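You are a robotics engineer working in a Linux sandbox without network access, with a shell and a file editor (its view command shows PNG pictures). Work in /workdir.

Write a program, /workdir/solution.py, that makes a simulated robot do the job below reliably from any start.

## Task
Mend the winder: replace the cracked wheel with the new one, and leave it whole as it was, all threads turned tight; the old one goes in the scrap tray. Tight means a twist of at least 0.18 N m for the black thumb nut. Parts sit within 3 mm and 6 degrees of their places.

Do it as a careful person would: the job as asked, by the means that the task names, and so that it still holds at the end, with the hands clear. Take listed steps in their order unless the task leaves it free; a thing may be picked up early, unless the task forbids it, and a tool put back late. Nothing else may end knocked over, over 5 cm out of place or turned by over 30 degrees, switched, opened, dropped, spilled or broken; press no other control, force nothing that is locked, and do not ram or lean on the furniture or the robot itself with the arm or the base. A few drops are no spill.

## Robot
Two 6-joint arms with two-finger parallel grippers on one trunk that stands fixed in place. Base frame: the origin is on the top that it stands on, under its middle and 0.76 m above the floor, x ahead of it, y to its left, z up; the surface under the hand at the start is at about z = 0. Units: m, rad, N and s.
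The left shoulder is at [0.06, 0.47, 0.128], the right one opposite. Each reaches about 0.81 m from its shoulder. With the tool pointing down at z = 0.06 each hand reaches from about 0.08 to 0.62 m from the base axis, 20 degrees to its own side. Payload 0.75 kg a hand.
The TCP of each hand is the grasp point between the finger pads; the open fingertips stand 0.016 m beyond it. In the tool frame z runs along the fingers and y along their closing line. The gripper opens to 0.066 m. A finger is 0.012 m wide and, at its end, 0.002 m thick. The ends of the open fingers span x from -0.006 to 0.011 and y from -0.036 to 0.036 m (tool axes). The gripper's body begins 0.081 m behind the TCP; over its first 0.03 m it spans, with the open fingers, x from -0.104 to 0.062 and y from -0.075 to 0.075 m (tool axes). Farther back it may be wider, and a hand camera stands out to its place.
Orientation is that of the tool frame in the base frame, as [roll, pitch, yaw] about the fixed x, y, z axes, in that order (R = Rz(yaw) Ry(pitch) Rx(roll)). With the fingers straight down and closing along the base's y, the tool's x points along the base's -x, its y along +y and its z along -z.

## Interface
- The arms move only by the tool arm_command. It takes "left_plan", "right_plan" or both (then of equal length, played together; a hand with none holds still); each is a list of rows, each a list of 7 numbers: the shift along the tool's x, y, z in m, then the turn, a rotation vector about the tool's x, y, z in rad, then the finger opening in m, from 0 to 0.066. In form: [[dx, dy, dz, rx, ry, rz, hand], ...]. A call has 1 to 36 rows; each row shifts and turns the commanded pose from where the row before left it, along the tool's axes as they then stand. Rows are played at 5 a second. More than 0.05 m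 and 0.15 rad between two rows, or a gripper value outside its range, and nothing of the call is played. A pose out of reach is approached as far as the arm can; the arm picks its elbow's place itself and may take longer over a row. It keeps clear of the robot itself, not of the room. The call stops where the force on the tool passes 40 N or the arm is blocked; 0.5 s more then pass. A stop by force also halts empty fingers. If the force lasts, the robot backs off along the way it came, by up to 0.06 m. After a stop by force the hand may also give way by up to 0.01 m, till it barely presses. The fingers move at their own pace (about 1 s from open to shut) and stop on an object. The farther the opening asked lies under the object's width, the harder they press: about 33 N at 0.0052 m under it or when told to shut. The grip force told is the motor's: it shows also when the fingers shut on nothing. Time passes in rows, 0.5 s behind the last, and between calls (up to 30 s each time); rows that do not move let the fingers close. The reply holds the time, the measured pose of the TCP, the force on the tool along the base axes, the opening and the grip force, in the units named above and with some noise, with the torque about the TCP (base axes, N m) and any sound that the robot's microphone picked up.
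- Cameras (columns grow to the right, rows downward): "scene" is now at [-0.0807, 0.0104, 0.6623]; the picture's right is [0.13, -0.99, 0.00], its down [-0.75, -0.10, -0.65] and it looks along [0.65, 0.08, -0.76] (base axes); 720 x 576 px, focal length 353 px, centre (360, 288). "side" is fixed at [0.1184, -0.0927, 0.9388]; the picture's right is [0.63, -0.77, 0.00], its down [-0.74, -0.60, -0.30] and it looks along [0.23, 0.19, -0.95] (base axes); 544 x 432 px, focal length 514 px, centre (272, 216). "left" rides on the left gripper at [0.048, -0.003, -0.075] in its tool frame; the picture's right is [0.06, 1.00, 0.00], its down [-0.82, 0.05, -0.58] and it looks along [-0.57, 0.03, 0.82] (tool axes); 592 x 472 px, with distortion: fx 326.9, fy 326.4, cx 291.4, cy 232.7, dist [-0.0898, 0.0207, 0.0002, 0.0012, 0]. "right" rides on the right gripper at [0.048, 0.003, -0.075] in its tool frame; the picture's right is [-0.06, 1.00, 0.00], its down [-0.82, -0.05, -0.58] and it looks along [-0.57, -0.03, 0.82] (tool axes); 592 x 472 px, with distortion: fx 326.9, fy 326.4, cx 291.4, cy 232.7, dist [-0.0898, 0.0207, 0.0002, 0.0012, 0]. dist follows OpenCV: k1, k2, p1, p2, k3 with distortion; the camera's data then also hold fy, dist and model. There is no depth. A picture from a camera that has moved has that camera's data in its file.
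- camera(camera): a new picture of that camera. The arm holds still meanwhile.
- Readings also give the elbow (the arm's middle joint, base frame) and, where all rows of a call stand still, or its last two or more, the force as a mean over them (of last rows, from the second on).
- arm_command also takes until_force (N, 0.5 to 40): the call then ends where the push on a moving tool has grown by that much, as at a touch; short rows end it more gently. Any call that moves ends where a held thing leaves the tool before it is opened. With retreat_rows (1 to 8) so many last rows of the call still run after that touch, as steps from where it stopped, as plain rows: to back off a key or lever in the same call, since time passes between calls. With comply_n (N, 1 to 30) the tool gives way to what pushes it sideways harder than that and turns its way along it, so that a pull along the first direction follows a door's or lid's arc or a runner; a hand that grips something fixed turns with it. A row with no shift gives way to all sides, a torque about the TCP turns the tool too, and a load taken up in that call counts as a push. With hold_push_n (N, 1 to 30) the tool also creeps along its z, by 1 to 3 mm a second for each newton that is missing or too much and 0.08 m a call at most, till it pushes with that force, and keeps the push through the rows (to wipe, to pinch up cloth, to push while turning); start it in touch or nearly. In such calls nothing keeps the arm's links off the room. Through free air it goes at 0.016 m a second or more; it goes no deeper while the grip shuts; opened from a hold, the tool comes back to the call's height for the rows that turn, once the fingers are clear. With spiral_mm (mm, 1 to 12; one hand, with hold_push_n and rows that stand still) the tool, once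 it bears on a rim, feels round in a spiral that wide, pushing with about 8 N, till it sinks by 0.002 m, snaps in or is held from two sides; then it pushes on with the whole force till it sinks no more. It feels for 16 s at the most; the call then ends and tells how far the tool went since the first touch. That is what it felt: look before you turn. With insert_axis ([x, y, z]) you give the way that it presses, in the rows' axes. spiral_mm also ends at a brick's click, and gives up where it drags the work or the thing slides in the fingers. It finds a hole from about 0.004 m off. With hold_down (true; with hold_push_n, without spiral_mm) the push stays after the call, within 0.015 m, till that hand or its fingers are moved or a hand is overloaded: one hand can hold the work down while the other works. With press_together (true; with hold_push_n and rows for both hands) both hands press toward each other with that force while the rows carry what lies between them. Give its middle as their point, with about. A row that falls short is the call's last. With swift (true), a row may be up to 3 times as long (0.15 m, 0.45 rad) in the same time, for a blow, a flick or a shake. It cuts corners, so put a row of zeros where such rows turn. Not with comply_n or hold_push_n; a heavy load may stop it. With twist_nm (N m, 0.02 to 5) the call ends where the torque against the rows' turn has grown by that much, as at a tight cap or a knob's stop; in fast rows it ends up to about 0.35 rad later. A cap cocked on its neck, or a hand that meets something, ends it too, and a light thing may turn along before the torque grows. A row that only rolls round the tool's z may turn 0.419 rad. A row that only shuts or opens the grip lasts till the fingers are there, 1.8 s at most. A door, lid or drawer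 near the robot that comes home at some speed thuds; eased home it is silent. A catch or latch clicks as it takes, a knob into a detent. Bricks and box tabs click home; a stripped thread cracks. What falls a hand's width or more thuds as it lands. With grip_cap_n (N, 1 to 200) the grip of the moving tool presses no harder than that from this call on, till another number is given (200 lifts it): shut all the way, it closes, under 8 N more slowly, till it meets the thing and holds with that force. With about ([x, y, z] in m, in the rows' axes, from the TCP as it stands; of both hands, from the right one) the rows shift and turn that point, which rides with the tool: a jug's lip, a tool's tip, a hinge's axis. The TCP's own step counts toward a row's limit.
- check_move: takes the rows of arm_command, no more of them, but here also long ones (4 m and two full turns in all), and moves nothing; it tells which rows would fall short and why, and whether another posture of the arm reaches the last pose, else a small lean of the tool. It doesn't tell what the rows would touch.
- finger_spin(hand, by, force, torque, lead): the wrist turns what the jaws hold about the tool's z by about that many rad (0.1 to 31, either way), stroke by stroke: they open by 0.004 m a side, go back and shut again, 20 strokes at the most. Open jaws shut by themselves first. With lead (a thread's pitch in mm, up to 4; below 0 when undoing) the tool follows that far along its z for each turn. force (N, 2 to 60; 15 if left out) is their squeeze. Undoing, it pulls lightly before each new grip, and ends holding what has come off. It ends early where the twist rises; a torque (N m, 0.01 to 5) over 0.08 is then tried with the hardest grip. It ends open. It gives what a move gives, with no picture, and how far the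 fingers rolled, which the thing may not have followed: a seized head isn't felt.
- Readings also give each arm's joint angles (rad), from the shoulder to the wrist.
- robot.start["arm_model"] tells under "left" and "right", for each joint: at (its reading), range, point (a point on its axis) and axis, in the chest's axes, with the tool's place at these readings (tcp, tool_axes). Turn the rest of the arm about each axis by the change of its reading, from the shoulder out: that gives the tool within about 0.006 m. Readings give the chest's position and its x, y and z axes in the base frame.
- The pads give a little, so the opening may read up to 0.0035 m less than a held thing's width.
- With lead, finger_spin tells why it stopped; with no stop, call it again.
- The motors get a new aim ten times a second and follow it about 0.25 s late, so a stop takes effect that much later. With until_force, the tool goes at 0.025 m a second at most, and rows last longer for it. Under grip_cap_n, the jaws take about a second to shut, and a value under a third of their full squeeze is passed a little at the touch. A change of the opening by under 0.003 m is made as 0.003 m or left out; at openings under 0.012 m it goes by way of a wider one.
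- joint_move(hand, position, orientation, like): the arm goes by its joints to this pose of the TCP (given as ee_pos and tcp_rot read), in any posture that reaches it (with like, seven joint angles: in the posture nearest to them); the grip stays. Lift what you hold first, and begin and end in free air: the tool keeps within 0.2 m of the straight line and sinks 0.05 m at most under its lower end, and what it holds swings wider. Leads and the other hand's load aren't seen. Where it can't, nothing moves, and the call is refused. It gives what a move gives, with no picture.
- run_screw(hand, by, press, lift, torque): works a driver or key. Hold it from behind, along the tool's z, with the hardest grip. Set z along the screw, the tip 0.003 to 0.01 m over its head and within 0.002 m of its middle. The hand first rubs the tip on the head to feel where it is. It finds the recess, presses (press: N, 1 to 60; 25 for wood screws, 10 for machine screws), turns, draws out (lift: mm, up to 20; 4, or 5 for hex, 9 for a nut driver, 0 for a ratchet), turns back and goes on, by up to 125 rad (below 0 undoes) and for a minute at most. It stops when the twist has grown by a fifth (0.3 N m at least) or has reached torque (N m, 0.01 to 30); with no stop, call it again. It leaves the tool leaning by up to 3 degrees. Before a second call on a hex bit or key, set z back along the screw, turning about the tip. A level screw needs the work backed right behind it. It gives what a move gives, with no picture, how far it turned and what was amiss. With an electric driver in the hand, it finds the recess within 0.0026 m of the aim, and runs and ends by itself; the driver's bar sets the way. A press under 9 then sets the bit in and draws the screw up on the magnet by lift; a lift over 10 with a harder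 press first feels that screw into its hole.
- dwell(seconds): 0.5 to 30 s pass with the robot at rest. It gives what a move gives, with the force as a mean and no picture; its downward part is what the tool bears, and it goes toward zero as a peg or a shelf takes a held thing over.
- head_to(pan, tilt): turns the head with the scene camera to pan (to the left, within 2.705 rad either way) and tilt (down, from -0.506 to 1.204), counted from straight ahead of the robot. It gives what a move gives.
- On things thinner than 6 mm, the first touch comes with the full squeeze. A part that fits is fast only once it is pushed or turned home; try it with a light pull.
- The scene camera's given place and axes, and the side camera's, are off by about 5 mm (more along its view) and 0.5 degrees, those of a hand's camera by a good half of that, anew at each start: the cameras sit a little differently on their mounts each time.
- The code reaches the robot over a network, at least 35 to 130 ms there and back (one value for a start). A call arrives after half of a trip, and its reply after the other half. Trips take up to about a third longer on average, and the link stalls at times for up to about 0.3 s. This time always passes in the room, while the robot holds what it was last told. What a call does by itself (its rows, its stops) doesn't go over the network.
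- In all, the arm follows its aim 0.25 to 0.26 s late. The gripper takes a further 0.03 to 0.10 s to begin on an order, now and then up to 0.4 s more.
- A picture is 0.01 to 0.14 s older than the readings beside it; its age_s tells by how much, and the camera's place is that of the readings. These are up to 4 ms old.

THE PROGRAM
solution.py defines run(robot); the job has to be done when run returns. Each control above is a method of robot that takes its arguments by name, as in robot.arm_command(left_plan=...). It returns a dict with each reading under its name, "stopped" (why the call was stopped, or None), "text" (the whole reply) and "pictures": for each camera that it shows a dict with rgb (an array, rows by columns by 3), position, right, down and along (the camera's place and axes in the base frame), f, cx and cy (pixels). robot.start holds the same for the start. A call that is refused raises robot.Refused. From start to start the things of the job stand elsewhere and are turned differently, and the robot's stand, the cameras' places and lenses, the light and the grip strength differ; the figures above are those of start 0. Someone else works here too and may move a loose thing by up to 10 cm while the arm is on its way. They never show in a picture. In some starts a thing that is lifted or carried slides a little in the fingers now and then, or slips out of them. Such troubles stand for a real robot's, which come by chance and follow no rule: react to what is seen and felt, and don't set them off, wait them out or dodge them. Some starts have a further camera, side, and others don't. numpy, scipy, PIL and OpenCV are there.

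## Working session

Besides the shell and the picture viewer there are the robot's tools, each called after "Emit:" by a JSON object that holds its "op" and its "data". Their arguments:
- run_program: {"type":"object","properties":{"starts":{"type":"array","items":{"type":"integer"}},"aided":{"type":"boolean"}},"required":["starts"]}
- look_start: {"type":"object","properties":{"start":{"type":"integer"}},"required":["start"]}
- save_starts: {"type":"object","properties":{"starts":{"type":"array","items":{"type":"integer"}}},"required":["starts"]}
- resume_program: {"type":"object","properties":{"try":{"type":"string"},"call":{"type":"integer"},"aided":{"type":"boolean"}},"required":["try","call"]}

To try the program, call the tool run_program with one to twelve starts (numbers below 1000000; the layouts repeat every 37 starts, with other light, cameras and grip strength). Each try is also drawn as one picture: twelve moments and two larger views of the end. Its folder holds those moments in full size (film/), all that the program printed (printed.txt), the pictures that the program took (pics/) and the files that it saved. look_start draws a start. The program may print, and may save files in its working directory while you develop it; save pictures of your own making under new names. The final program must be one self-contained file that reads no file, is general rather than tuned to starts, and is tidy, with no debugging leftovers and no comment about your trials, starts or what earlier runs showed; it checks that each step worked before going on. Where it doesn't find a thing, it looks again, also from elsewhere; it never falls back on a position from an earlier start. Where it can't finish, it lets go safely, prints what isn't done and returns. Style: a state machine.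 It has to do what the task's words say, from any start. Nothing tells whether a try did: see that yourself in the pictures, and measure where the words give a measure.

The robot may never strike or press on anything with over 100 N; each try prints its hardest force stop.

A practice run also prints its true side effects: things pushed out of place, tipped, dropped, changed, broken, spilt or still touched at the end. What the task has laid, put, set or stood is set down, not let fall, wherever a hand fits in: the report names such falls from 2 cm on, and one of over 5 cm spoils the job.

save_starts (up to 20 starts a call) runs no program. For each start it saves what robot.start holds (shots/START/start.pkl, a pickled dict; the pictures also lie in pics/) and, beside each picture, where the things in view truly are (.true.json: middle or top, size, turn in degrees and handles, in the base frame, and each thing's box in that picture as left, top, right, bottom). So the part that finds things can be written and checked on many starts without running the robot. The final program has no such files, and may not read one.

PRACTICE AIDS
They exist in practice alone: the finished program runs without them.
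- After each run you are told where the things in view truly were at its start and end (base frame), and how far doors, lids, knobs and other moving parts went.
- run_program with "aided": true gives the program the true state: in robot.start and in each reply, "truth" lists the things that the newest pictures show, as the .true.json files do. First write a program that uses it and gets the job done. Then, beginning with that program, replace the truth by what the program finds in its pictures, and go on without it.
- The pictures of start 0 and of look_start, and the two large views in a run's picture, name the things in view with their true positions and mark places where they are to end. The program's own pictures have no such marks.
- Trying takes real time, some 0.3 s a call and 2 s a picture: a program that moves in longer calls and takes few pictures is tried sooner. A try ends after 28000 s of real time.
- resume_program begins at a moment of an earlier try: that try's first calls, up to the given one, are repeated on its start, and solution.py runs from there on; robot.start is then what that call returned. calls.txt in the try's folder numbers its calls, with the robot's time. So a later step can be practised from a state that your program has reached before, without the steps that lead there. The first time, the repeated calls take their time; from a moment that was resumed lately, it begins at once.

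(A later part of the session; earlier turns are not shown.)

Emit:
{"op": "run_program", "data": {"starts": [118,124,125,126,127,128,129,130,131,132,133,134]}}

```text
start 118: the program ran to its end; ended at 993 s after 666 calls; force stops 0; side effects: none; picture: runs/027_start118/film.png
truly, at the start (base frame, m): crank wheel middle [0.315, 0.061, 0.047], turned -90.0 degrees; winder spindle middle [0.315, -0.033, 0.046], turned -90.0 degrees; teal bobbin middle [0.315, -0.033, 0.056], turned -90.0 degrees; teal cotton reel middle [0.315, -0.088, 0.046], turned -90.0 degrees; new wheel middle [0.295, -0.185, 0.022], turned -90.0 degrees; steel bridge middle [0.315, 0.0, 0.056], turned -90.0 degrees; black thumb nut middle [0.274, 0.0, 0.067], turned -90.0 degrees; black thumb nut middle [0.356, 0.0, 0.067], turned -90.0 degrees; cracked wheel middle [0.315, 0.0, 0.039], turned -90.0 degrees; scrap tray top [0.32, 0.195, 0.013], turned -90.0 degrees; scrap tray middle [0.32, 0.195, 0.02], turned -90.0 degrees; bobbin winder middle [0.315, 0.0, 0.042], turned -90.0 degrees; beige work board middle [0.34, 0.0, 0.012], turned -90.0 degrees; leaflet middle [0.647, -0.094, 0.133], turned -81.0 degrees; wrist strap middle [0.276, -0.43, 0.002]; crumpled tissue middle [0.618, 0.271, 0.008], its own corners [[0.61, 0.295, 0.0], [0.6, 0.259, 0.0], [0.626, 0.251, 0.0], [0.641, 0.287, 0.0]], 56% lying open
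truly, at the end (base frame, m): crank wheel middle [0.315, 0.061, 0.047], turned -90.0 degrees; winder spindle middle [0.314, -0.033, 0.046], turned -90.0 degrees; teal bobbin middle [0.314, -0.033, 0.056], turned -90.0 degrees; teal cotton reel middle [0.314, -0.088, 0.046], turned -90.0 degrees; new wheel middle [0.315, 0.0, 0.039], turned 68.0 degrees; steel bridge middle [0.314, 0.001, 0.056], turned -91.0 degrees; black thumb nut middle [0.274, 0.001, 0.067], turned 66.0 degrees; black thumb nut middle [0.356, 0.0, 0.067], turned -90.0 degrees; cracked wheel middle [0.327, 0.194, 0.026], turned 45.0 degrees; scrap tray top [0.32, 0.195, 0.013], turned -90.0 degrees; wrist strap middle [0.276, -0.43, 0.002]; charging cable plug middle [0.325, -0.448, 0.003], turned -54.0 degrees; scrap tray middle [0.32, 0.195, 0.02], turned -90.0 degrees; power bank middle [0.361, -0.515, 0.012], turned -101.0 degrees; handwritten list middle [0.394, 0.477, 0.0], its own corners [[0.267, 0.491, 0.0], [0.338, 0.362, 0.0], [0.522, 0.462, 0.0], [0.451, 0.592, 0.0]], 100% lying open; charging cable middle [0.465, -0.509, 0.014]
The far nut is tight, at about 0.29 N m.
The near nut is tight, at about 0.33 N m.
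The winder is mended and the cracked wheel lies in the scrap tray.

start 124: the program ran to its end; ended at 1018 s after 659 calls; force stops 0; side effects: none; picture: runs/027_start124/film.png
truly, at the start (base frame, m): crank wheel middle [0.315, 0.161, 0.047], turned -90.0 degrees; winder spindle middle [0.315, 0.067, 0.046], turned -90.0 degrees; teal bobbin middle [0.315, 0.067, 0.056], turned -90.0 degrees; teal cotton reel middle [0.315, 0.012, 0.046], turned -90.0 degrees; new wheel middle [0.295, -0.085, 0.022], turned -90.0 degrees; steel bridge middle [0.315, 0.1, 0.056], turned -90.0 degrees; black thumb nut middle [0.274, 0.1, 0.067], turned -90.0 degrees; black thumb nut middle [0.356, 0.1, 0.067], turned -90.0 degrees; cracked wheel middle [0.315, 0.1, 0.039], turned -90.0 degrees; scrap tray top [0.32, 0.295, 0.013], turned -90.0 degrees; bobbin winder middle [0.315, 0.1, 0.042], turned -90.0 degrees; sewing thread middle [0.263, -0.117, 0.0]; beige work board middle [0.34, 0.1, 0.012], turned -90.0 degrees; scrap tray middle [0.32, 0.295, 0.02], turned -90.0 degrees; leaflet middle [0.612, 0.031, 0.133], turned -89.0 degrees; wrist strap middle [0.276, -0.33, 0.002]
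truly, at the end (base frame, m): crank wheel middle [0.316, 0.16, 0.047], turned -90.0 degrees; winder spindle middle [0.316, 0.066, 0.046], turned -90.0 degrees; teal bobbin middle [0.316, 0.066, 0.056], turned -90.0 degrees; teal cotton reel middle [0.316, 0.011, 0.046], turned -90.0 degrees; new wheel middle [0.316, 0.099, 0.039], turned -45.0 degrees; steel bridge middle [0.316, 0.1, 0.056], turned -90.0 degrees; black thumb nut middle [0.275, 0.099, 0.067], turned 53.0 degrees; black thumb nut middle [0.357, 0.099, 0.067], turned -147.0 degrees; cracked wheel middle [0.315, 0.293, 0.026], turned 45.0 degrees; scrap tray top [0.32, 0.295, 0.013], turned -90.0 degrees; wrist strap middle [0.276, -0.33, 0.002]; scrap tray middle [0.32, 0.295, 0.02], turned -90.0 degrees; charging cable plug middle [0.325, -0.348, 0.003], turned -54.0 degrees; power bank middle [0.361, -0.415, 0.012], turned -101.0 degrees; charging cable middle [0.465, -0.409, 0.014]; sewing thread middle [0.263, -0.117, 0.0]
The far nut is tight, at about 0.30 N m.
The near nut is tight, at about 0.31 N m.
The winder is mended and the cracked wheel lies in the scrap tray.

start 125: the program ran to its end; ended at 875 s after 607 calls; force stops 0; side effects: none; picture: runs/027_start125/film.png
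truly, at the start (base frame, m): crank wheel middle [0.315, 0.061, 0.047], turned -90.0 degrees; winder spindle middle [0.315, -0.033, 0.046], turned -90.0 degrees; teal bobbin middle [0.315, -0.033, 0.056], turned -90.0 degrees; teal cotton reel middle [0.315, -0.088, 0.046], turned -90.0 degrees; new wheel middle [0.295, -0.185, 0.022], turned -90.0 degrees; steel bridge middle [0.315, 0.0, 0.056], turned -90.0 degrees; black thumb nut middle [0.274, 0.0, 0.067], turned -90.0 degrees; black thumb nut middle [0.356, 0.0, 0.067], turned -90.0 degrees; cracked wheel middle [0.315, 0.0, 0.039], turned -90.0 degrees; scrap tray top [0.32, 0.195, 0.013], turned -90.0 degrees; scrap tray middle [0.32, 0.195, 0.02], turned -90.0 degrees; bobbin winder middle [0.315, 0.0, 0.042], turned -90.0 degrees; beige work board middle [0.34, 0.0, 0.012], turned -90.0 degrees; leaflet middle [0.683, -0.05, 0.133], turned -89.0 degrees; wrist strap middle [0.276, -0.43, 0.002]; crumpled tissue middle [0.618, 0.271, 0.008], its own corners [[0.61, 0.295, 0.0], [0.6, 0.259, 0.0], [0.626, 0.251, 0.0], [0.641, 0.287, 0.0]], 56% lying open
truly, at the end (base frame, m): crank wheel middle [0.315, 0.062, 0.047], turned -90.0 degrees; winder spindle middle [0.315, -0.031, 0.046], turned -90.0 degrees; teal bobbin middle [0.315, -0.031, 0.056], turned -90.0 degrees; teal cotton reel middle [0.315, -0.087, 0.046], turned -90.0 degrees; new wheel middle [0.315, 0.001, 0.039], turned 67.0 degrees; steel bridge middle [0.316, 0.002, 0.056], turned -90.0 degrees; black thumb nut middle [0.274, 0.001, 0.067], turned 47.0 degrees; black thumb nut middle [0.356, 0.001, 0.067], turned 170.0 degrees; cracked wheel middle [0.315, 0.197, 0.026], turned 45.0 degrees; scrap tray top [0.32, 0.195, 0.013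], turned -90.0 degrees; wrist strap middle [0.276, -0.43, 0.002]; charging cable plug middle [0.325, -0.448, 0.003], turned -54.0 degrees; scrap tray middle [0.32, 0.195, 0.02], turned -90.0 degrees; power bank middle [0.361, -0.515, 0.012], turned -101.0 degrees; handwritten list middle [0.394, 0.477, 0.0], its own corners [[0.267, 0.491, 0.0], [0.338, 0.362, 0.0], [0.522, 0.462, 0.0], [0.451, 0.592, 0.0]], 100% lying open; charging cable middle [0.465, -0.509, 0.014]
truly, parts that move: blue door tag turns from -35 (shut) to 35 (open) degrees: -0 at the start, -0 to -0 on the way, -0 at the end
The far nut is tight, at about 0.31 N m.
The near nut is tight, at about 0.30 N m.
The winder is mended and the cracked wheel lies in the scrap tray.

start 126: the program ran to its end; ended at 953 s after 639 calls; force stops 0; side effects: none; picture: runs/027_start126/film.png
truly, at the start (base frame, m): crank wheel middle [0.315, 0.061, 0.047], turned -90.0 degrees; winder spindle middle [0.315, -0.033, 0.046], turned -90.0 degrees; teal bobbin middle [0.315, -0.033, 0.056], turned -90.0 degrees; teal cotton reel middle [0.315, -0.088, 0.046], turned -90.0 degrees; new wheel middle [0.295, -0.185, 0.022], turned -90.0 degrees; steel bridge middle [0.315, 0.0, 0.056], turned -90.0 degrees; black thumb nut middle [0.274, 0.0, 0.067], turned -90.0 degrees; black thumb nut middle [0.356, 0.0, 0.067], turned -90.0 degrees; cracked wheel middle [0.315, 0.0, 0.039], turned -90.0 degrees; scrap tray top [0.32, 0.195, 0.013], turned -90.0 degrees; scrap tray middle [0.32, 0.195, 0.02], turned -90.0 degrees; bobbin winder middle [0.315, 0.0, 0.042], turned -90.0 degrees; beige work board middle [0.34, 0.0, 0.012], turned -90.0 degrees; leaflet middle [0.662,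 -0.064, 0.133], turned -82.0 degrees; crumpled tissue middle [0.618, 0.271, 0.008], its own corners [[0.61, 0.295, 0.0], [0.6, 0.259, 0.0], [0.626, 0.251, 0.0], [0.641, 0.287, 0.0]], 56% lying open; bottle cap middle [0.659, 0.355, 0.185], turned -78.0 degrees
truly, at the end (base frame, m): crank wheel middle [0.315, 0.059, 0.047], turned -89.0 degrees; winder spindle middle [0.316, -0.034, 0.046], turned -89.0 degrees; teal bobbin middle [0.316, -0.034, 0.056], turned -89.0 degrees; teal cotton reel middle [0.316, -0.089, 0.046], turned -89.0 degrees; new wheel middle [0.315, -0.002, 0.039], turned 68.0 degrees; steel bridge middle [0.316, -0.002, 0.056], turned -89.0 degrees; black thumb nut middle [0.275, -0.002, 0.067], turned 14.0 degrees; black thumb nut middle [0.357, -0.001, 0.067], turned 129.0 degrees; cracked wheel middle [0.319, 0.195, 0.026], turned 45.0 degrees; scrap tray top [0.32, 0.194, 0.013], turned -90.0 degrees; wrist strap middle [0.276, -0.43, 0.002]; charging cable plug middle [0.325, -0.448, 0.003], turned -54.0 degrees; scrap tray middle [0.32, 0.194, 0.02], turned -90.0 degrees; power bank middle [0.361, -0.515, 0.012], turned -101.0 degrees; handwritten list middle [0.394, 0.477, 0.0], its own corners [[0.267, 0.491, 0.0], [0.338, 0.362, 0.0], [0.522, 0.462, 0.0], [0.451, 0.592, 0.0]], 100% lying open; charging cable middle [0.465, -0.509, 0.014]
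truly, parts that move: blue door tag turns from -35 (shut) to 35 (open) degrees: -0 at the start, -0 to -0 on the way, -0 at the end
The far nut is tight, at about 0.31 N m.
The near nut is tight, at about 0.30 N m.
The winder is mended and the cracked wheel lies in the scrap tray.

start 127: the program ran to its end; ended at 942 s after 647 calls; force stops 0; side effects: none; picture: runs/027_start127/film.png
truly, at the start (base frame, m): crank wheel middle [0.315, 0.061, 0.047], turned -90.0 degrees; winder spindle middle [0.315, -0.033, 0.046], turned -90.0 degrees; teal bobbin middle [0.315, -0.033, 0.056], turned -90.0 degrees; teal cotton reel middle [0.315, -0.088, 0.046], turned -90.0 degrees; new wheel middle [0.295, -0.185, 0.022], turned -90.0 degrees; steel bridge middle [0.315, 0.0, 0.056], turned -90.0 degrees; black thumb nut middle [0.274, 0.0, 0.067], turned -90.0 degrees; black thumb nut middle [0.356, 0.0, 0.067], turned -90.0 degrees; cracked wheel middle [0.315, 0.0, 0.039], turned -90.0 degrees; scrap tray top [0.32, 0.195, 0.013], turned -90.0 degrees; scrap tray middle [0.32, 0.195, 0.02], turned -90.0 degrees; bobbin winder middle [0.315, 0.0, 0.042], turned -90.0 degrees; beige work board middle [0.34, 0.0, 0.012], turned -90.0 degrees; leaflet middle [0.632, -0.062, 0.133], turned -99.0 degrees; wrist strap middle [0.276, -0.43, 0.002]; charging cable plug middle [0.325, -0.448, 0.003], turned -54.0 degrees
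truly, at the end (base frame, m): crank wheel middle [0.315, 0.063, 0.047], turned -89.0 degrees; winder spindle middle [0.315, -0.031, 0.046], turned -89.0 degrees; teal bobbin middle [0.315, -0.031, 0.056], turned -89.0 degrees; teal cotton reel middle [0.316, -0.086, 0.046], turned -89.0 degrees; new wheel middle [0.315, 0.002, 0.039], turned 67.0 degrees; steel bridge middle [0.315, 0.002, 0.056], turned -89.0 degrees; black thumb nut middle [0.274, 0.002, 0.067], turned 45.0 degrees; black thumb nut middle [0.356, 0.002, 0.067], turned -136.0 degrees; cracked wheel middle [0.312, 0.202, 0.026], turned 48.0 degrees; scrap tray top [0.319, 0.196, 0.013], turned -90.0 degrees; wrist strap middle [0.276, -0.43, 0.002]; charging cable plug middle [0.325, -0.448, 0.003], turned -54.0 degrees; scrap tray middle [0.319, 0.196, 0.02], turned -90.0 degrees; power bank middle [0.361, -0.515, 0.012], turned -101.0 degrees; handwritten list middle [0.394, 0.477, 0.0], its own corners [[0.267, 0.491, 0.0], [0.338, 0.362, 0.0], [0.522, 0.462, 0.0], [0.451, 0.592, 0.0]], 100% lying open; charging cable middle [0.465, -0.509, 0.014]
truly, parts that move: blue door tag turns from -35 (shut) to 35 (open) degrees: -0 at the start, -0 to -0 on the way, -0 at the end
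The far nut is tight, at about 0.28 N m.
The near nut is tight, at about 0.31 N m.
The winder is mended and the cracked wheel lies in the scrap tray.

start 128: the program ran to its end; ended at 944 s after 622 calls; force stops 0; side effects: none; picture: runs/027_start128/film.png
truly, at the start (base frame, m): crank wheel middle [0.315, 0.061, 0.047], turned -90.0 degrees; winder spindle middle [0.315, -0.033, 0.046], turned -90.0 degrees; teal bobbin middle [0.315, -0.033, 0.056], turned -90.0 degrees; teal cotton reel middle [0.315, -0.088, 0.046], turned -90.0 degrees; new wheel middle [0.295, -0.185, 0.022], turned -90.0 degrees; steel bridge middle [0.315, 0.0, 0.056], turned -90.0 degrees; black thumb nut middle [0.274, 0.0, 0.067], turned -90.0 degrees; black thumb nut middle [0.356, 0.0, 0.067], turned -90.0 degrees; cracked wheel middle [0.315, 0.0, 0.039], turned -90.0 degrees; scrap tray top [0.32, 0.195, 0.013], turned -90.0 degrees; scrap tray middle [0.32, 0.195, 0.02], turned -90.0 degrees; bobbin winder middle [0.315, 0.0, 0.042], turned -90.0 degrees; beige work board middle [0.34, 0.0, 0.012], turned -90.0 degrees; leaflet middle [0.622, -0.098, 0.133], turned -91.0 degrees; wrist strap middle [0.276, -0.43, 0.002]; charging cable plug middle [0.325, -0.448, 0.003], turned -54.0 degrees
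truly, at the end (base frame, m): crank wheel middle [0.316, 0.06, 0.047], turned -90.0 degrees; winder spindle middle [0.315, -0.033, 0.046], turned -90.0 degrees; teal bobbin middle [0.315, -0.033, 0.056], turned -90.0 degrees; teal cotton reel middle [0.315, -0.088, 0.046], turned -90.0 degrees; new wheel middle [0.315, -0.001, 0.039], turned 67.0 degrees; steel bridge middle [0.316, 0.0, 0.056], turned -90.0 degrees; black thumb nut middle [0.274, 0.0, 0.067], turned 56.0 degrees; black thumb nut middle [0.356, -0.001, 0.067], turned -146.0 degrees; cracked wheel middle [0.317, 0.194, 0.026], turned 46.0 degrees; scrap tray top [0.32, 0.195, 0.013], turned -90.0 degrees; wrist strap middle [0.276, -0.43, 0.002]; charging cable plug middle [0.325, -0.448, 0.003], turned -54.0 degrees; power bank middle [0.361, -0.515, 0.012], turned -101.0 degrees; scrap tray middle [0.32, 0.195, 0.02], turned -90.0 degrees; handwritten list middle [0.394, 0.477, 0.0], its own corners [[0.267, 0.491, 0.0], [0.338, 0.362, 0.0], [0.522, 0.462, 0.0], [0.451, 0.592, 0.0]], 100% lying open; charging cable middle [0.465, -0.509, 0.014]
truly, parts that move: blue door tag turns from -35 (shut) to 35 (open) degrees: -0 at the start, -0 to -0 on the way, -0 at the end
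The far nut is tight, at about 0.31 N m.
The near nut is tight, at about 0.30 N m.
The winder is mended and the cracked wheel lies in the scrap tray.

start 129: the program ran to its end; ended at 922 s after 620 calls; force stops 0; side effects: none; picture: runs/027_start129/film.png
truly, at the start (base frame, m): crank wheel middle [0.315, 0.061, 0.047], turned -90.0 degrees; winder spindle middle [0.315, -0.033, 0.046], turned -90.0 degrees; teal bobbin middle [0.315, -0.033, 0.056], turned -90.0 degrees; teal cotton reel middle [0.315, -0.088, 0.046], turned -90.0 degrees; new wheel middle [0.295, -0.185, 0.022], turned -90.0 degrees; steel bridge middle [0.315, 0.0, 0.056], turned -90.0 degrees; black thumb nut middle [0.274, 0.0, 0.067], turned -90.0 degrees; black thumb nut middle [0.356, 0.0, 0.067], turned -90.0 degrees; cracked wheel middle [0.315, 0.0, 0.039], turned -90.0 degrees; scrap tray top [0.32, 0.195, 0.013], turned -90.0 degrees; scrap tray middle [0.32, 0.195, 0.02], turned -90.0 degrees; bobbin winder middle [0.315, 0.0, 0.042], turned -90.0 degrees; beige work board middle [0.34, 0.0, 0.012], turned -90.0 degrees; leaflet middle [0.6, -0.037, 0.133], turned -91.0 degrees; wrist strap middle [0.276, -0.43, 0.002]; charging cable plug middle [0.325, -0.448, 0.003], turned -54.0 degrees
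truly, at the end (base frame, m): crank wheel middle [0.315, 0.062, 0.047], turned -91.0 degrees; winder spindle middle [0.314, -0.032, 0.046], turned -91.0 degrees; teal bobbin middle [0.314, -0.032, 0.056], turned -91.0 degrees; teal cotton reel middle [0.313, -0.087, 0.046], turned -91.0 degrees; new wheel middle [0.314, 0.001, 0.039], turned 67.0 degrees; steel bridge middle [0.314, 0.002, 0.056], turned -91.0 degrees; black thumb nut middle [0.273, 0.002, 0.067], turned -15.0 degrees; black thumb nut middle [0.355, 0.001, 0.067], turned -133.0 degrees; cracked wheel middle [0.316, 0.197, 0.026], turned 45.0 degrees; scrap tray top [0.32, 0.195, 0.013], turned -90.0 degrees; wrist strap middle [0.276, -0.43, 0.002]; charging cable plug middle [0.325, -0.448, 0.003], turned -54.0 degrees; scrap tray middle [0.32, 0.195, 0.02], turned -90.0 degrees; power bank middle [0.361, -0.515, 0.012], turned -101.0 degrees; handwritten list middle [0.394, 0.477, 0.0], its own corners [[0.267, 0.491, 0.0], [0.338, 0.362, 0.0], [0.522, 0.462, 0.0], [0.451, 0.592, 0.0]], 100% lying open; charging cable middle [0.465, -0.509, 0.014]
truly, parts that move: blue door tag turns from -35 (shut) to 35 (open) degrees: -0 at the start, -0 to -0 on the way, -0 at the end
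The far nut is tight, at about 0.30 N m.
The near nut is tight, at about 0.34 N m.
The winder is mended and the cracked wheel lies in the scrap tray.

start 130: the program ran to its end; ended at 946 s after 620 calls; force stops 0; side effects: none; picture: runs/027_start130/film.png
truly, at the start (base frame, m): crank wheel middle [0.315, 0.061, 0.047], turned -90.0 degrees; winder spindle middle [0.315, -0.033, 0.046], turned -90.0 degrees; teal bobbin middle [0.315, -0.033, 0.056], turned -90.0 degrees; teal cotton reel middle [0.315, -0.088, 0.046], turned -90.0 degrees; new wheel middle [0.295, -0.185, 0.022], turned -90.0 degrees; steel bridge middle [0.315, 0.0, 0.056], turned -90.0 degrees; black thumb nut middle [0.274, 0.0, 0.067], turned -90.0 degrees; black thumb nut middle [0.356, 0.0, 0.067], turned -90.0 degrees; cracked wheel middle [0.315, 0.0, 0.039], turned -90.0 degrees; scrap tray top [0.32, 0.195, 0.013], turned -90.0 degrees; scrap tray middle [0.32, 0.195, 0.02], turned -90.0 degrees; bobbin winder middle [0.315, 0.0, 0.042], turned -90.0 degrees; beige work board middle [0.34, 0.0, 0.012], turned -90.0 degrees; sewing thread middle [0.263, -0.217, 0.0]; leaflet middle [0.616, -0.036, 0.133], turned -94.0 degrees; crumpled tissue middle [0.618, 0.271, 0.008], its own corners [[0.61, 0.295, 0.0], [0.6, 0.259, 0.0], [0.626, 0.251, 0.0], [0.641, 0.287, 0.0]], 56% lying open
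truly, at the end (base frame, m): crank wheel middle [0.315, 0.062, 0.047], turned -90.0 degrees; winder spindle middle [0.315, -0.032, 0.046], turned -90.0 degrees; teal bobbin middle [0.315, -0.032, 0.056], turned -90.0 degrees; teal cotton reel middle [0.315, -0.087, 0.046], turned -90.0 degrees; new wheel middle [0.315, 0.001, 0.039], turned 67.0 degrees; steel bridge middle [0.314, 0.002, 0.056], turned -90.0 degrees; black thumb nut middle [0.274, 0.001, 0.067], turned 30.0 degrees; black thumb nut middle [0.356, 0.001, 0.067], turned -176.0 degrees; cracked wheel middle [0.315, 0.195, 0.026], turned 45.0 degrees; scrap tray top [0.32, 0.195, 0.013], turned -90.0 degrees; wrist strap middle [0.276, -0.43, 0.002]; charging cable plug middle [0.325, -0.448, 0.003], turned -54.0 degrees; sewing thread middle [0.263, -0.217, 0.0]; scrap tray middle [0.32, 0.195, 0.02], turned -90.0 degrees; power bank middle [0.361, -0.515, 0.012], turned -101.0 degrees; handwritten list middle [0.394, 0.477, 0.0], its own corners [[0.267, 0.491, 0.0], [0.338, 0.362, 0.0], [0.522, 0.462, 0.0], [0.451, 0.592, 0.0]], 100% lying open
truly, parts that move: blue door tag turns from -35 (shut) to 35 (open) degrees: -0 at the start, -0 to -0 on the way, -0 at the end
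The far nut is tight, at about 0.29 N m.
The near nut is tight, at about 0.34 N m.
The winder is mended and the cracked wheel lies in the scrap tray.

start 131: the program ran to its end; ended at 984 s after 659 calls; force stops 0; side effects: none; picture: runs/027_start131/film.png
truly, at the start (base frame, m): crank wheel middle [0.315, 0.061, 0.047], turned -90.0 degrees; winder spindle middle [0.315, -0.033, 0.046], turned -90.0 degrees; teal bobbin middle [0.315, -0.033, 0.056], turned -90.0 degrees; teal cotton reel middle [0.315, -0.088, 0.046], turned -90.0 degrees; new wheel middle [0.295, -0.185, 0.022], turned -90.0 degrees; steel bridge middle [0.315, 0.0, 0.056], turned -90.0 degrees; black thumb nut middle [0.274, 0.0, 0.067], turned -90.0 degrees; black thumb nut middle [0.356, 0.0, 0.067], turned -90.0 degrees; cracked wheel middle [0.315, 0.0, 0.039], turned -90.0 degrees; scrap tray top [0.32, 0.195, 0.013], turned -90.0 degrees; bobbin winder middle [0.315, 0.0, 0.042], turned -90.0 degrees; beige work board middle [0.34, 0.0, 0.012], turned -90.0 degrees; scrap tray middle [0.32, 0.195, 0.02], turned -90.0 degrees; leaflet middle [0.657, -0.079, 0.133], turned -83.0 degrees; wrist strap middle [0.276, -0.43, 0.002]; charging cable plug middle [0.325, -0.448, 0.003], turned -54.0 degrees
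truly, at the end (base frame, m): crank wheel middle [0.316, 0.06, 0.047], turned -90.0 degrees; winder spindle middle [0.315, -0.034, 0.046], turned -90.0 degrees; teal bobbin middle [0.315, -0.034, 0.056], turned -90.0 degrees; teal cotton reel middle [0.315, -0.089, 0.046], turned -90.0 degrees; new wheel middle [0.316, -0.001, 0.039], turned 67.0 degrees; steel bridge middle [0.315, -0.002, 0.056], turned -90.0 degrees; black thumb nut middle [0.275, -0.001, 0.067], turned -5.0 degrees; black thumb nut middle [0.357, -0.001, 0.067], turned -134.0 degrees; cracked wheel middle [0.317, 0.194, 0.026], turned 45.0 degrees; scrap tray top [0.32, 0.195, 0.013], turned -90.0 degrees; wrist strap middle [0.276, -0.43, 0.002]; charging cable plug middle [0.325, -0.448, 0.003], turned -54.0 degrees; scrap tray middle [0.32, 0.195, 0.02], turned -90.0 degrees; power bank middle [0.361, -0.515, 0.012], turned -101.0 degrees; handwritten list middle [0.394, 0.477, 0.0], its own corners [[0.267, 0.492, 0.0], [0.338, 0.362, 0.0], [0.522, 0.463, 0.0], [0.451, 0.592, 0.0]], 100% lying open; charging cable middle [0.465, -0.509, 0.014]
truly, parts that move: blue door tag turns from -35 (shut) to 35 (open) degrees: -0 at the start, -0 to -0 on the way, -0 at the end
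The far nut is tight, at about 0.30 N m.
Setback in screw_nuts: the near nut is not where it was.
The near nut is tight, at about 0.34 N m.
The winder is mended and the cracked wheel lies in the scrap tray.

start 132: the program ran to its end; ended at 957 s after 645 calls; force stops 0; side effects: none; picture: runs/027_start132/film.png
truly, at the start (base frame, m): crank wheel middle [0.315, 0.061, 0.047], turned -90.0 degrees; winder spindle middle [0.315, -0.033, 0.046], turned -90.0 degrees; teal bobbin middle [0.315, -0.033, 0.056], turned -90.0 degrees; teal cotton reel middle [0.315, -0.088, 0.046], turned -90.0 degrees; new wheel middle [0.295, -0.185, 0.022], turned -90.0 degrees; steel bridge middle [0.315, 0.0, 0.056], turned -90.0 degrees; black thumb nut middle [0.274, 0.0, 0.067], turned -90.0 degrees; black thumb nut middle [0.356, 0.0, 0.067], turned -90.0 degrees; cracked wheel middle [0.315, 0.0, 0.039], turned -90.0 degrees; scrap tray top [0.32, 0.195, 0.013], turned -90.0 degrees; scrap tray middle [0.32, 0.195, 0.02], turned -90.0 degrees; bobbin winder middle [0.315, 0.0, 0.042], turned -90.0 degrees; beige work board middle [0.34, 0.0, 0.012], turned -90.0 degrees; leaflet middle [0.642, -0.106, 0.133], turned -95.0 degrees; wrist strap middle [0.276, -0.43, 0.002]; charging cable plug middle [0.325, -0.448, 0.003], turned -54.0 degrees
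truly, at the end (base frame, m): crank wheel middle [0.316, 0.06, 0.047], turned -90.0 degrees; winder spindle middle [0.315, -0.033, 0.046], turned -90.0 degrees; teal bobbin middle [0.315, -0.033, 0.056], turned -90.0 degrees; teal cotton reel middle [0.315, -0.089, 0.046], turned -90.0 degrees; new wheel middle [0.315, -0.001, 0.039], turned 67.0 degrees; steel bridge middle [0.315, -0.001, 0.056], turned -90.0 degrees; black thumb nut middle [0.274, 0.0, 0.067], turned 43.0 degrees; black thumb nut middle [0.356, -0.001, 0.067], turned -138.0 degrees; cracked wheel middle [0.314, 0.199, 0.026], turned 46.0 degrees; scrap tray top [0.32, 0.195, 0.013], turned -90.0 degrees; wrist strap middle [0.276, -0.43, 0.002]; charging cable plug middle [0.325, -0.448, 0.003], turned -54.0 degrees; scrap tray middle [0.32, 0.195, 0.02], turned -90.0 degrees; power bank middle [0.361, -0.515, 0.012], turned -101.0 degrees; handwritten list middle [0.394, 0.477, 0.0], its own corners [[0.267, 0.491, 0.0], [0.338, 0.362, 0.0], [0.522, 0.462, 0.0], [0.451, 0.592, 0.0]], 100% lying open; charging cable middle [0.465, -0.509, 0.014]
truly, parts that move: blue door tag turns from -35 (shut) to 35 (open) degrees: -0 at the start, -0 to -0 on the way, -0 at the end
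Setback in screw_nuts: the far nut is not where it was.
The far nut is tight, at about 0.36 N m.
The near nut is tight, at about 0.29 N m.
The winder is mended and the cracked wheel lies in the scrap tray.

start 133: the program ran to its end; ended at 847 s after 587 calls; force stops 0; side effects: none; picture: runs/027_start133/film.png
truly, at the start (base frame, m): crank wheel middle [0.315, 0.061, 0.047], turned -90.0 degrees; winder spindle middle [0.315, -0.033, 0.046], turned -90.0 degrees; teal bobbin middle [0.315, -0.033, 0.056], turned -90.0 degrees; teal cotton reel middle [0.315, -0.088, 0.046], turned -90.0 degrees; new wheel middle [0.295, -0.185, 0.022], turned -90.0 degrees; steel bridge middle [0.315, 0.0, 0.056], turned -90.0 degrees; black thumb nut middle [0.274, 0.0, 0.067], turned -90.0 degrees; black thumb nut middle [0.356, 0.0, 0.067], turned -90.0 degrees; cracked wheel middle [0.315, 0.0, 0.039], turned -90.0 degrees; scrap tray top [0.32, 0.195, 0.013], turned -90.0 degrees; scrap tray middle [0.32, 0.195, 0.02], turned -90.0 degrees; bobbin winder middle [0.315, 0.0, 0.042], turned -90.0 degrees; beige work board middle [0.34, 0.0, 0.012], turned -90.0 degrees; leaflet middle [0.627, -0.09, 0.133], turned -91.0 degrees; crumpled tissue middle [0.618, 0.271, 0.008], its own corners [[0.61, 0.295, 0.0], [0.6, 0.259, 0.0], [0.626, 0.251, 0.0], [0.641, 0.287, 0.0]], 56% lying open; wrist strap middle [0.276, -0.43, 0.002]
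truly, at the end (base frame, m): crank wheel middle [0.316, 0.061, 0.047], turned -90.0 degrees; winder spindle middle [0.315, -0.032, 0.046], turned -90.0 degrees; teal bobbin middle [0.315, -0.032, 0.056], turned -90.0 degrees; teal cotton reel middle [0.315, -0.088, 0.046], turned -90.0 degrees; new wheel middle [0.315, 0.0, 0.039], turned 67.0 degrees; steel bridge middle [0.316, 0.001, 0.056], turned -90.0 degrees; black thumb nut middle [0.274, 0.001, 0.067], turned -3.0 degrees; black thumb nut middle [0.356, 0.0, 0.067], turned -155.0 degrees; cracked wheel middle [0.315, 0.198, 0.026], turned 45.0 degrees; scrap tray top [0.32, 0.195, 0.013], turned -90.0 degrees; wrist strap middle [0.276, -0.43, 0.002]; charging cable plug middle [0.325, -0.448, 0.003], turned -54.0 degrees; scrap tray middle [0.32, 0.195, 0.02], turned -90.0 degrees; power bank middle [0.361, -0.515, 0.012], turned -101.0 degrees; handwritten list middle [0.394, 0.477, 0.0], its own corners [[0.267, 0.491, 0.0], [0.338, 0.362, 0.0], [0.522, 0.462, 0.0], [0.451, 0.592, 0.0]], 100% lying open; charging cable middle [0.465, -0.509, 0.014]
The far nut is tight, at about 0.35 N m.
The near nut is tight, at about 0.34 N m.
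The winder is mended and the cracked wheel lies in the scrap tray.

start 134: the program ran to its end; ended at 939 s after 619 calls; force stops 0; side effects: none; picture: runs/027_start134/film.png
truly, at the start (base frame, m): crank wheel middle [0.315, 0.111, 0.047], turned -90.0 degrees; winder spindle middle [0.315, 0.017, 0.046], turned -90.0 degrees; teal bobbin middle [0.315, 0.017, 0.056], turned -90.0 degrees; teal cotton reel middle [0.315, -0.038, 0.046], turned -90.0 degrees; new wheel middle [0.295, -0.135, 0.022], turned -90.0 degrees; steel bridge middle [0.315, 0.05, 0.056], turned -90.0 degrees; black thumb nut middle [0.274, 0.05, 0.067], turned -90.0 degrees; black thumb nut middle [0.356, 0.05, 0.067], turned -90.0 degrees; cracked wheel middle [0.315, 0.05, 0.039], turned -90.0 degrees; scrap tray top [0.32, 0.245, 0.013], turned -90.0 degrees; scrap tray middle [0.32, 0.245, 0.02], turned -90.0 degrees; sewing thread middle [0.264, -0.166, 0.0]; bobbin winder middle [0.315, 0.05, 0.042], turned -90.0 degrees; beige work board middle [0.34, 0.05, 0.012], turned -90.0 degrees; leaflet middle [0.607, 0.035, 0.133], turned -89.0 degrees; wrist strap middle [0.276, -0.38, 0.002]
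truly, at the end (base frame, m): crank wheel middle [0.316, 0.111, 0.047], turned -90.0 degrees; winder spindle middle [0.315, 0.017, 0.046], turned -90.0 degrees; teal bobbin middle [0.315, 0.017, 0.056], turned -90.0 degrees; teal cotton reel middle [0.315, -0.038, 0.046], turned -90.0 degrees; new wheel middle [0.316, 0.05, 0.039], turned -45.0 degrees; steel bridge middle [0.316, 0.05, 0.056], turned -90.0 degrees; black thumb nut middle [0.274, 0.05, 0.067], turned 31.0 degrees; black thumb nut middle [0.356, 0.05, 0.067], turned -133.0 degrees; cracked wheel middle [0.315, 0.246, 0.026], turned 45.0 degrees; scrap tray top [0.32, 0.245, 0.013], turned -90.0 degrees; wrist strap middle [0.276, -0.38, 0.002]; charging cable plug middle [0.325, -0.398, 0.003], turned -54.0 degrees; scrap tray middle [0.32, 0.245, 0.02], turned -90.0 degrees; power bank middle [0.361, -0.465, 0.012], turned -101.0 degrees; sewing thread middle [0.264, -0.166, 0.0]; handwritten list middle [0.394, 0.527, 0.0], its own corners [[0.267, 0.541, 0.0], [0.338, 0.412, 0.0], [0.522, 0.512, 0.0], [0.451, 0.642, 0.0]], 100% lying open
The far nut is tight, at about 0.27 N m.
The near nut is tight, at about 0.32 N m.
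The winder is mended and the cracked wheel lies in the scrap tray.
```

```bash
cd /workdir; rm -rf dev/src_v5; cp -r src dev/src_v5; python3 dev/odd.py 027 | grep -v "^##" | cut -c1-170; for s in 131 132; do grep -B7 "TROUBLE" runs/027_start$s/trace.txt | cut -c1-170; done
```

```text
  42    84  line_up: 8 calls miss [1.1 0.9] h 4.4
 190   373 look 0.74/54 jump [-4.9  2.8 -0.2] tip [ 93.2 135.8  37.7] yaw -1.57 tilt 2.7 gap 28.3
 190   373 sight: bridge 0.94/246 [ 95.  138.6   7. ]/-1.57 from [100.6 135.6   7.3]/-1.57
 205   401 sight: scrap tray 0.52/86 [ -3.1 195.9   6.7]/0.02 from [  4. 194.   9.]/-0.00
 284   544   line_up: 11 calls miss [-0.2 -0.6] h 6.3
 223   455  line_up: 10 calls miss [0.7 1. ] h 16.0
 302   600  line_up: 14 calls miss [-0.7  1.4] h 4.6
 563   913  line_up: 14 calls miss [0.9 1.4] h 5.9
 227   438  sight: bridge 0.37/101 [-86.9  -7.3   9. ]/-1.58 from [-90.3  -8.5   8.9]/-1.58
 250   481  line_up: 15 calls miss [-0.1 -1.8] h 18.9
 258   496  look 0.81/212 0.82/213 0.98/145 jump [0.5 1.5 0.1] tip [-69.7  19.9  75.9] yaw -1.52 tilt 2.0 gap 19.0 held [-9.  -0.1  0.8] [ 0.1 -0.2  0.4]
 261   503   look 0.80/208 0.80/206 0.64/243 0.76/289 0.76/288 0.76/288 0.76/290 jump [-0.7  0.5 -0.1] tip [-7.1 -2.9 83.4] yaw -0.01 tilt 1.2 gap 19.0 held [-9.  -0.1  2
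 264   506   look 0.81/209 0.81/209 0.65/250 0.65/251 0.65/251 0.65/251 0.65/251 jump [0.2 0.1 0.1] tip [-7.6 -0.3 86.5] yaw 0.00 tilt 0.3 gap 19.0 held [-8.8 -0.1  2. ] 
 472   769  look 0.90/76 0.89/74 0.92/349 jump [-0.2 -0.1 -0.1] tip [-43.5   1.1  92.4] yaw -3.14 tilt 0.4 gap 24.8 held [1.4 0.1 4.9] [0.2 0.1 0. ]
 211   423   look 0.99/141 0.99/140 0.88/196 jump [-0.1 -0.4 -1. ] tip [  1.9   2.4 101.8] yaw 1.18 tilt 0.4 gap 16.5 held [ 0.9 -0.1  5.3] [ 0.3 -0.3 -0. ]
 213   425   look 0.98/138 0.98/138 0.84/193 jump [-0.1 -0.1 -0.4] tip [ 1.9  2.6 83.8] yaw 1.18 tilt 0.6 gap 16.5 held [ 0.8 -0.   5.6] [ 0.2 -0.3 -0. ]
 303   572  line_up: 8 calls miss [ 0.  -0.7] h 0.8
 191   373  sight: new wheel 1.00/143 [ -14.1 -186.5    8.5]/-1.57 from [ -20. -186.    9.]/-1.57
 174   358 look 0.95/140 0.96/140 0.00/0 jump [0. 0. 0.] tip [  6.1 194.3 105.8] yaw 0.79 tilt 0.9 gap 16.6 held [0.9 0.1 2.8] [ 0.3 -0.1  0. ]
 194   396  sight: new wheel 1.00/147 [ -15.3 -186.     8.7]/-1.57 from [ -20. -184.    9.]/-1.57
 404   686  line_up: 8 calls miss [-0.5 -1.3] h 1.4
 351   597  line_up: 8 calls miss [-0.3 -0.2] h -0.5
 453   707  sight: near nut 0.00/14 [ 82.3 122.9   9.3]/0.79 from [ 80.9 121.1   9.2]/0.79
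 453   707  TROUBLE in approach the near nut is not where it was
 471   748  locate: near nut round [ 80.9 121.1] -> [100.  220.7   9.5]/-0.00 :: 182 [100.  220.7   9.5]/-0.00 | 182 [100.  220.7   9.5]/-0.00 | 182 [100.  220.7   9.5]/0
 242   458  sight: far nut 0.25/23 [ 87.7 121.1   8.7]/1.57 from [ 82.4 121.    8.7]/1.57
 242   458  TROUBLE in approach the far nut is not where it was
 260   499  locate: far nut round [ 82.4 121. ] -> [121.5 160.8   9.6]/0.00 :: 316 [121.5 160.8   9.6]/0.00 | 316 [121.5 160.8   9.6]/0.00 | 316 [121.6 160.9   9.5]/-0.00
 493   797  line_up: 9 calls miss [0.7 0.3] h -0.4
 167   328 look 0.89/143 0.89/140 0.00/0 jump [0. 0. 0.] tip [  3.6 197.3 107.5] yaw 0.78 tilt 1.1 gap 16.4 held [1.1 0.1 5.8] [ 0.  -0.1 -0. ]
 169   331 look 0.90/143 0.90/143 0.00/0 jump [0. 0. 0.] tip [  4.  197.8  63.6] yaw 0.79 tilt 0.4 gap 16.4 held [1.1 0.1 5.9] [ 0.  -0.1 -0. ]
 171   333  look 0.91/144 0.91/144 0.00/0 jump [0. 0. 0.] tip [  3.8 198.2  44.8] yaw 0.79 tilt 0.2 gap 16.4 held [1.1 0.1 5.9] [-0.  -0.1 -0. ]
 155   310  look 0.87/228 0.87/227 0.84/31 jump [ 0.3 -1.6  0.4] tip [104.1 121.2  23.9] yaw -1.56 tilt 0.0 gap 19.2 held [-0.8  0.   2.5] [ 0.2  0.5 -0.1]
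 237   477  rub: 5 at [-0.1 -0.  29.9]
 239   483  rub: 7 at [-0.1 -0.  29.5]
 469   779  line_up: 9 calls miss [-0.4  0.7] h 0.8
 451   705  look 0.00/0 jump [0. 0. 0.] tip [ 85.2 121.1  91.6] yaw 0.79 tilt 0.8 gap 35.8
 451   705  sight: near nut 0.92/73 [ 80.9 121.1   9.2]/0.79 from [ 82.3 120.2   8.9]/0.79
 453   707  look 0.00/0 jump [0. 0. 0.] tip [ 82.5 121.6  29.7] yaw 0.79 tilt 0.0 gap 35.8
 453   707  sight: near nut 0.00/14 [ 82.3 122.9   9.3]/0.79 from [ 80.9 121.1   9.2]/0.79
 453   707  candidates: near nut ['[  8.9 189.1   9. ]/0.79', '[104.9 209.1   9. ]/0.79']
 453   707  sight: near nut 0.00/15 [ 11.2 194.2   9.3]/0.79 from [  8.9 189.1   9. ]/0.79
 453   707  sight: near nut 0.00/8 [ 97.  214.    9.1]/0.79 from [104.9 209.1   9. ]/0.79
 453   707  TROUBLE in approach the near nut is not where it was
 240   456  candidates: far nut ['[ 82.9 121.4   9. ]/1.57', '[ 58.9 153.4   9. ]/1.57', '[ 62.9 219.4   9. ]/1.57', '[-59.1 123.4   9. ]/1.57', '[ 22.9 147.4   9. ]/1.57
 242   458  look 1.00/53 jump [ 0.6 -0.3 -0.3] tip [ 80.9 123.4  28.2] yaw 1.57 tilt 0.6 gap 35.6
 242   458  sight: far nut 0.25/23 [ 87.7 121.1   8.7]/1.57 from [ 82.4 121.    8.7]/1.57
 242   458  candidates: far nut ['[ 60.4 151.    9. ]/1.57', '[ 66.4 213.    9. ]/1.57', '[-7.6 85.   9. ]/1.57']
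 242   458  sight: far nut 0.00/17 [ 57.6 156.5   9.2]/1.57 from [ 60.4 151.    9. ]/1.57
 242   458  sight: far nut 0.00/15 [ 59.4 213.3   9.1]/1.57 from [ 66.4 213.    9. ]/1.57
 242   458  sight: far nut 0.00/0 [-7.6 85.   9. ]/1.57 from [-7.6 85.   9. ]/1.57
 242   458  TROUBLE in approach the far nut is not where it was
```

```bash
cd /workdir/runs; awk '$1>=183 && $1<=212' 027_start118/trace.txt | grep -v "candidates" | cut -c1-150; f=$(grep -l "rub: 7 at" 027*/trace.txt); echo $f; awk '$1>=222 && $1<=246' $f | cut -c1-150
```

```text
 183   364 set_down bridge [104. 136.   9.]/-1.57
 185   366  look 0.88/233 0.89/234 0.00/0 jump [0. 0. 0.] tip [103.2 133.   22.5] yaw -1.57 tilt 1.3 gap 19.1 held [-0.3  0.2  2.9] [-1.  -0.  -0.1]
 186   369  sink: to 9.0 at [100.6 135.6   7.3]
 186   369  let_go bridge
 190   373 look 0.74/54 jump [-4.9  2.8 -0.2] tip [ 93.2 135.8  37.7] yaw -1.57 tilt 2.7 gap 28.3
 190   373 sight: bridge 0.94/246 [ 95.  138.6   7. ]/-1.57 from [100.6 135.6   7.3]/-1.57
 190   373 ===== scrap_wheel
 190   373 approach left cracked wheel True
 193   380  look 0.86/231 jump [0.1 0.1 0.4] tip [ 1.4 -2.3 87.6] yaw -1.57 tilt 0.4 gap 28.3
 195   382  look 0.81/233 jump [0.3 0.1 0.3] tip [ 0.8 -0.9 56.7] yaw -1.57 tilt 0.5 gap 28.3
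 198   388  line_up: 3 calls miss [ 0.5 -0.1] h 18.0
 199   388  look 0.82/225 jump [ 0.1 -0.1  0.2] tip [ 0.9 -4.3 57.7] yaw -1.57 tilt 1.2 gap 28.3
 200   390  sink: to 39.5 at [-0.1 -1.4 41.1]
 201   392 close: tip [ 0.  -1.7 41.3] yaw -1.57 tilt 0.8 gap 16.8 roll 0.44 M -0.02
 201   392 carry_off left cracked wheel
 203   396  look 0.91/128 0.91/128 0.85/192 jump [-0.2  0.5 -0.4] tip [-0.2 -0.8 98.6] yaw -1.57 tilt 1.0 gap 16.6 held [-0.5  0.2  0.7] [-0.4 -1.  -0
 205   401 look 0.97/138 0.97/138 0.10/1 jump [0. 0. 0.] tip [  5.9 195.7 107.5] yaw 0.79 tilt 1.7 gap 16.6 held [-0.5  0.2  0.9] [-0.4 -1.2 -0. ]
 205   401 sight: scrap tray 0.52/86 [ -3.1 195.9   6.7]/0.02 from [  4. 194.   9.]/-0.00
 207   403 look 0.99/142 0.99/142 0.00/0 jump [0. 0. 0.] tip [  5.8 194.7  59.4] yaw 0.79 tilt 1.5 gap 16.6 held [-0.5  0.2  0.8] [-0.4 -1.5 -0. ]
 207   403 sight: scrap tray 0.89/197 [ -5.5 196.4   5.9]/0.00 from [ -3.1 195.9   6.7]/0.02
 207   403 set_down cracked wheel [  4. 194.  13.]/0.79
 209   406  look 0.99/143 0.99/143 0.00/0 jump [0. 0. 0.] tip [  4.8 194.7  38.8] yaw 0.79 tilt 1.5 gap 16.6 held [-0.6  0.2  0.8] [-0.4 -1.6 -0. ]
 210   408  sink: to 13.0 at [  0.7 195.6  11.5]
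 210   408  let_go cracked wheel
027_start134/trace.txt
 222   439 close: tip [-80.3 -37.3  23.3] yaw -2.75 tilt 0.7 gap 16.6 roll 1.59 M 0.01
 222   439 carry_off left new wheel
 224   444  look 1.00/133 1.00/133 0.91/159 jump [-0.3 -0.6  0.3] tip [-80.9 -36.9  97.5] yaw -2.74 tilt 0.8 gap 16.6 held [-2.   0.1  0.2] [ 0.1 -1.3
 224   444 slide_home new wheel
 224   444  slip_on new wheel
 226   448   look 1.00/136 1.00/136 0.89/225 jump [ 0.3  0.3 -0. ] tip [-0.4  1.7 99.5] yaw -0.79 tilt 1.5 gap 16.6 held [-1.8 -0.  -0.1] [ 0.2 -1.4  
 228   450   look 1.00/135 1.00/135 0.89/252 jump [-0.1  0.1 -0.1] tip [-0.2 -1.1 82.6] yaw -0.79 tilt 1.3 gap 16.6 held [-1.8 -0.  -0.3] [ 0.3 -1.5 -
 229   453   line_up: 1 calls miss [ 1.  -0.3] h 10.3
 230   455   sink: to 59.0 at [-0.3  0.2 56.5]
 231   459   rub: 3 at [-1.3  0.9 52.4]
 233   464  sink: to 26.0 at [-0.4  0.3 29.9]
 234   466  sink: to 26.0 at [-0.4  0.3 29.8]
 235   470  rub: 3 at [-0.2  0.3 29.9]
 236   472  sink: to 26.0 at [-0.1  0.1 29.8]
 237   477  rub: 5 at [-0.1 -0.  29.9]
 238   479  sink: to 26.0 at [-0.1 -0.  29.8]
 239   483  rub: 7 at [-0.1 -0.  29.5]
 239   483  let_go new wheel
 241   485  check_seat left new wheel
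 243   488   look 0.90/267 jump [-0.3  0.6  0. ] tip [ 0.5  0.9 84. ] yaw -0.79 tilt 3.0 gap 27.5
 243   488   sight: new wheel 0.96/135 [-0.2 -0.3 26.4]/-1.57 from [ 0.  0. 26.]/-1.57
 243   488 ===== fit_bridge
 243   488 approach left bridge True
 245   491  look 0.58/75 0.57/73 0.59/82 0.60/83 0.59/82 jump [ 0.5  0.8 -0.4] tip [102.1 122.1  90.3] yaw -1.56 tilt 0.4 gap 27.5
 245   491  sight: bridge 0.90/178 [101.9 126.8   8.2]/-1.56 from [101.7 123.7   8.4]/-1.56
 245   491  candidates: bridge ['[101.7 125.7   9. ]/-1.56', '[103.7 185.7   9. ]/-1.65']
```

```bash
cd /workdir; ls; wc -l src/*.py; cat dev/mk1.sh
```

```text
dev
pics
runs
shots
solution.py
src
start0
   85 src/a_geom.py
   93 src/b_model.py
  327 src/c_vision.py
  360 src/d_arm.py
   78 src/e_parts.py
  315 src/f_bench.py
  326 src/g_hands.py
  198 src/h_job.py
 1782 total
#!/bin/bash
# mk1.sh [checkpoint.pkl] [extra.py]: traced build
cd /workdir
cat src/[a-z]_*.py dev/tail1.py > solution.py
[ -n "$1" ] && echo "CP='$(base64 -w0 $1)'" >> solution.py
[ -n "$2" ] && cat $2 >> solution.py
python3 -c "exec(open('/workdir/solution.py').read())" && echo built
```

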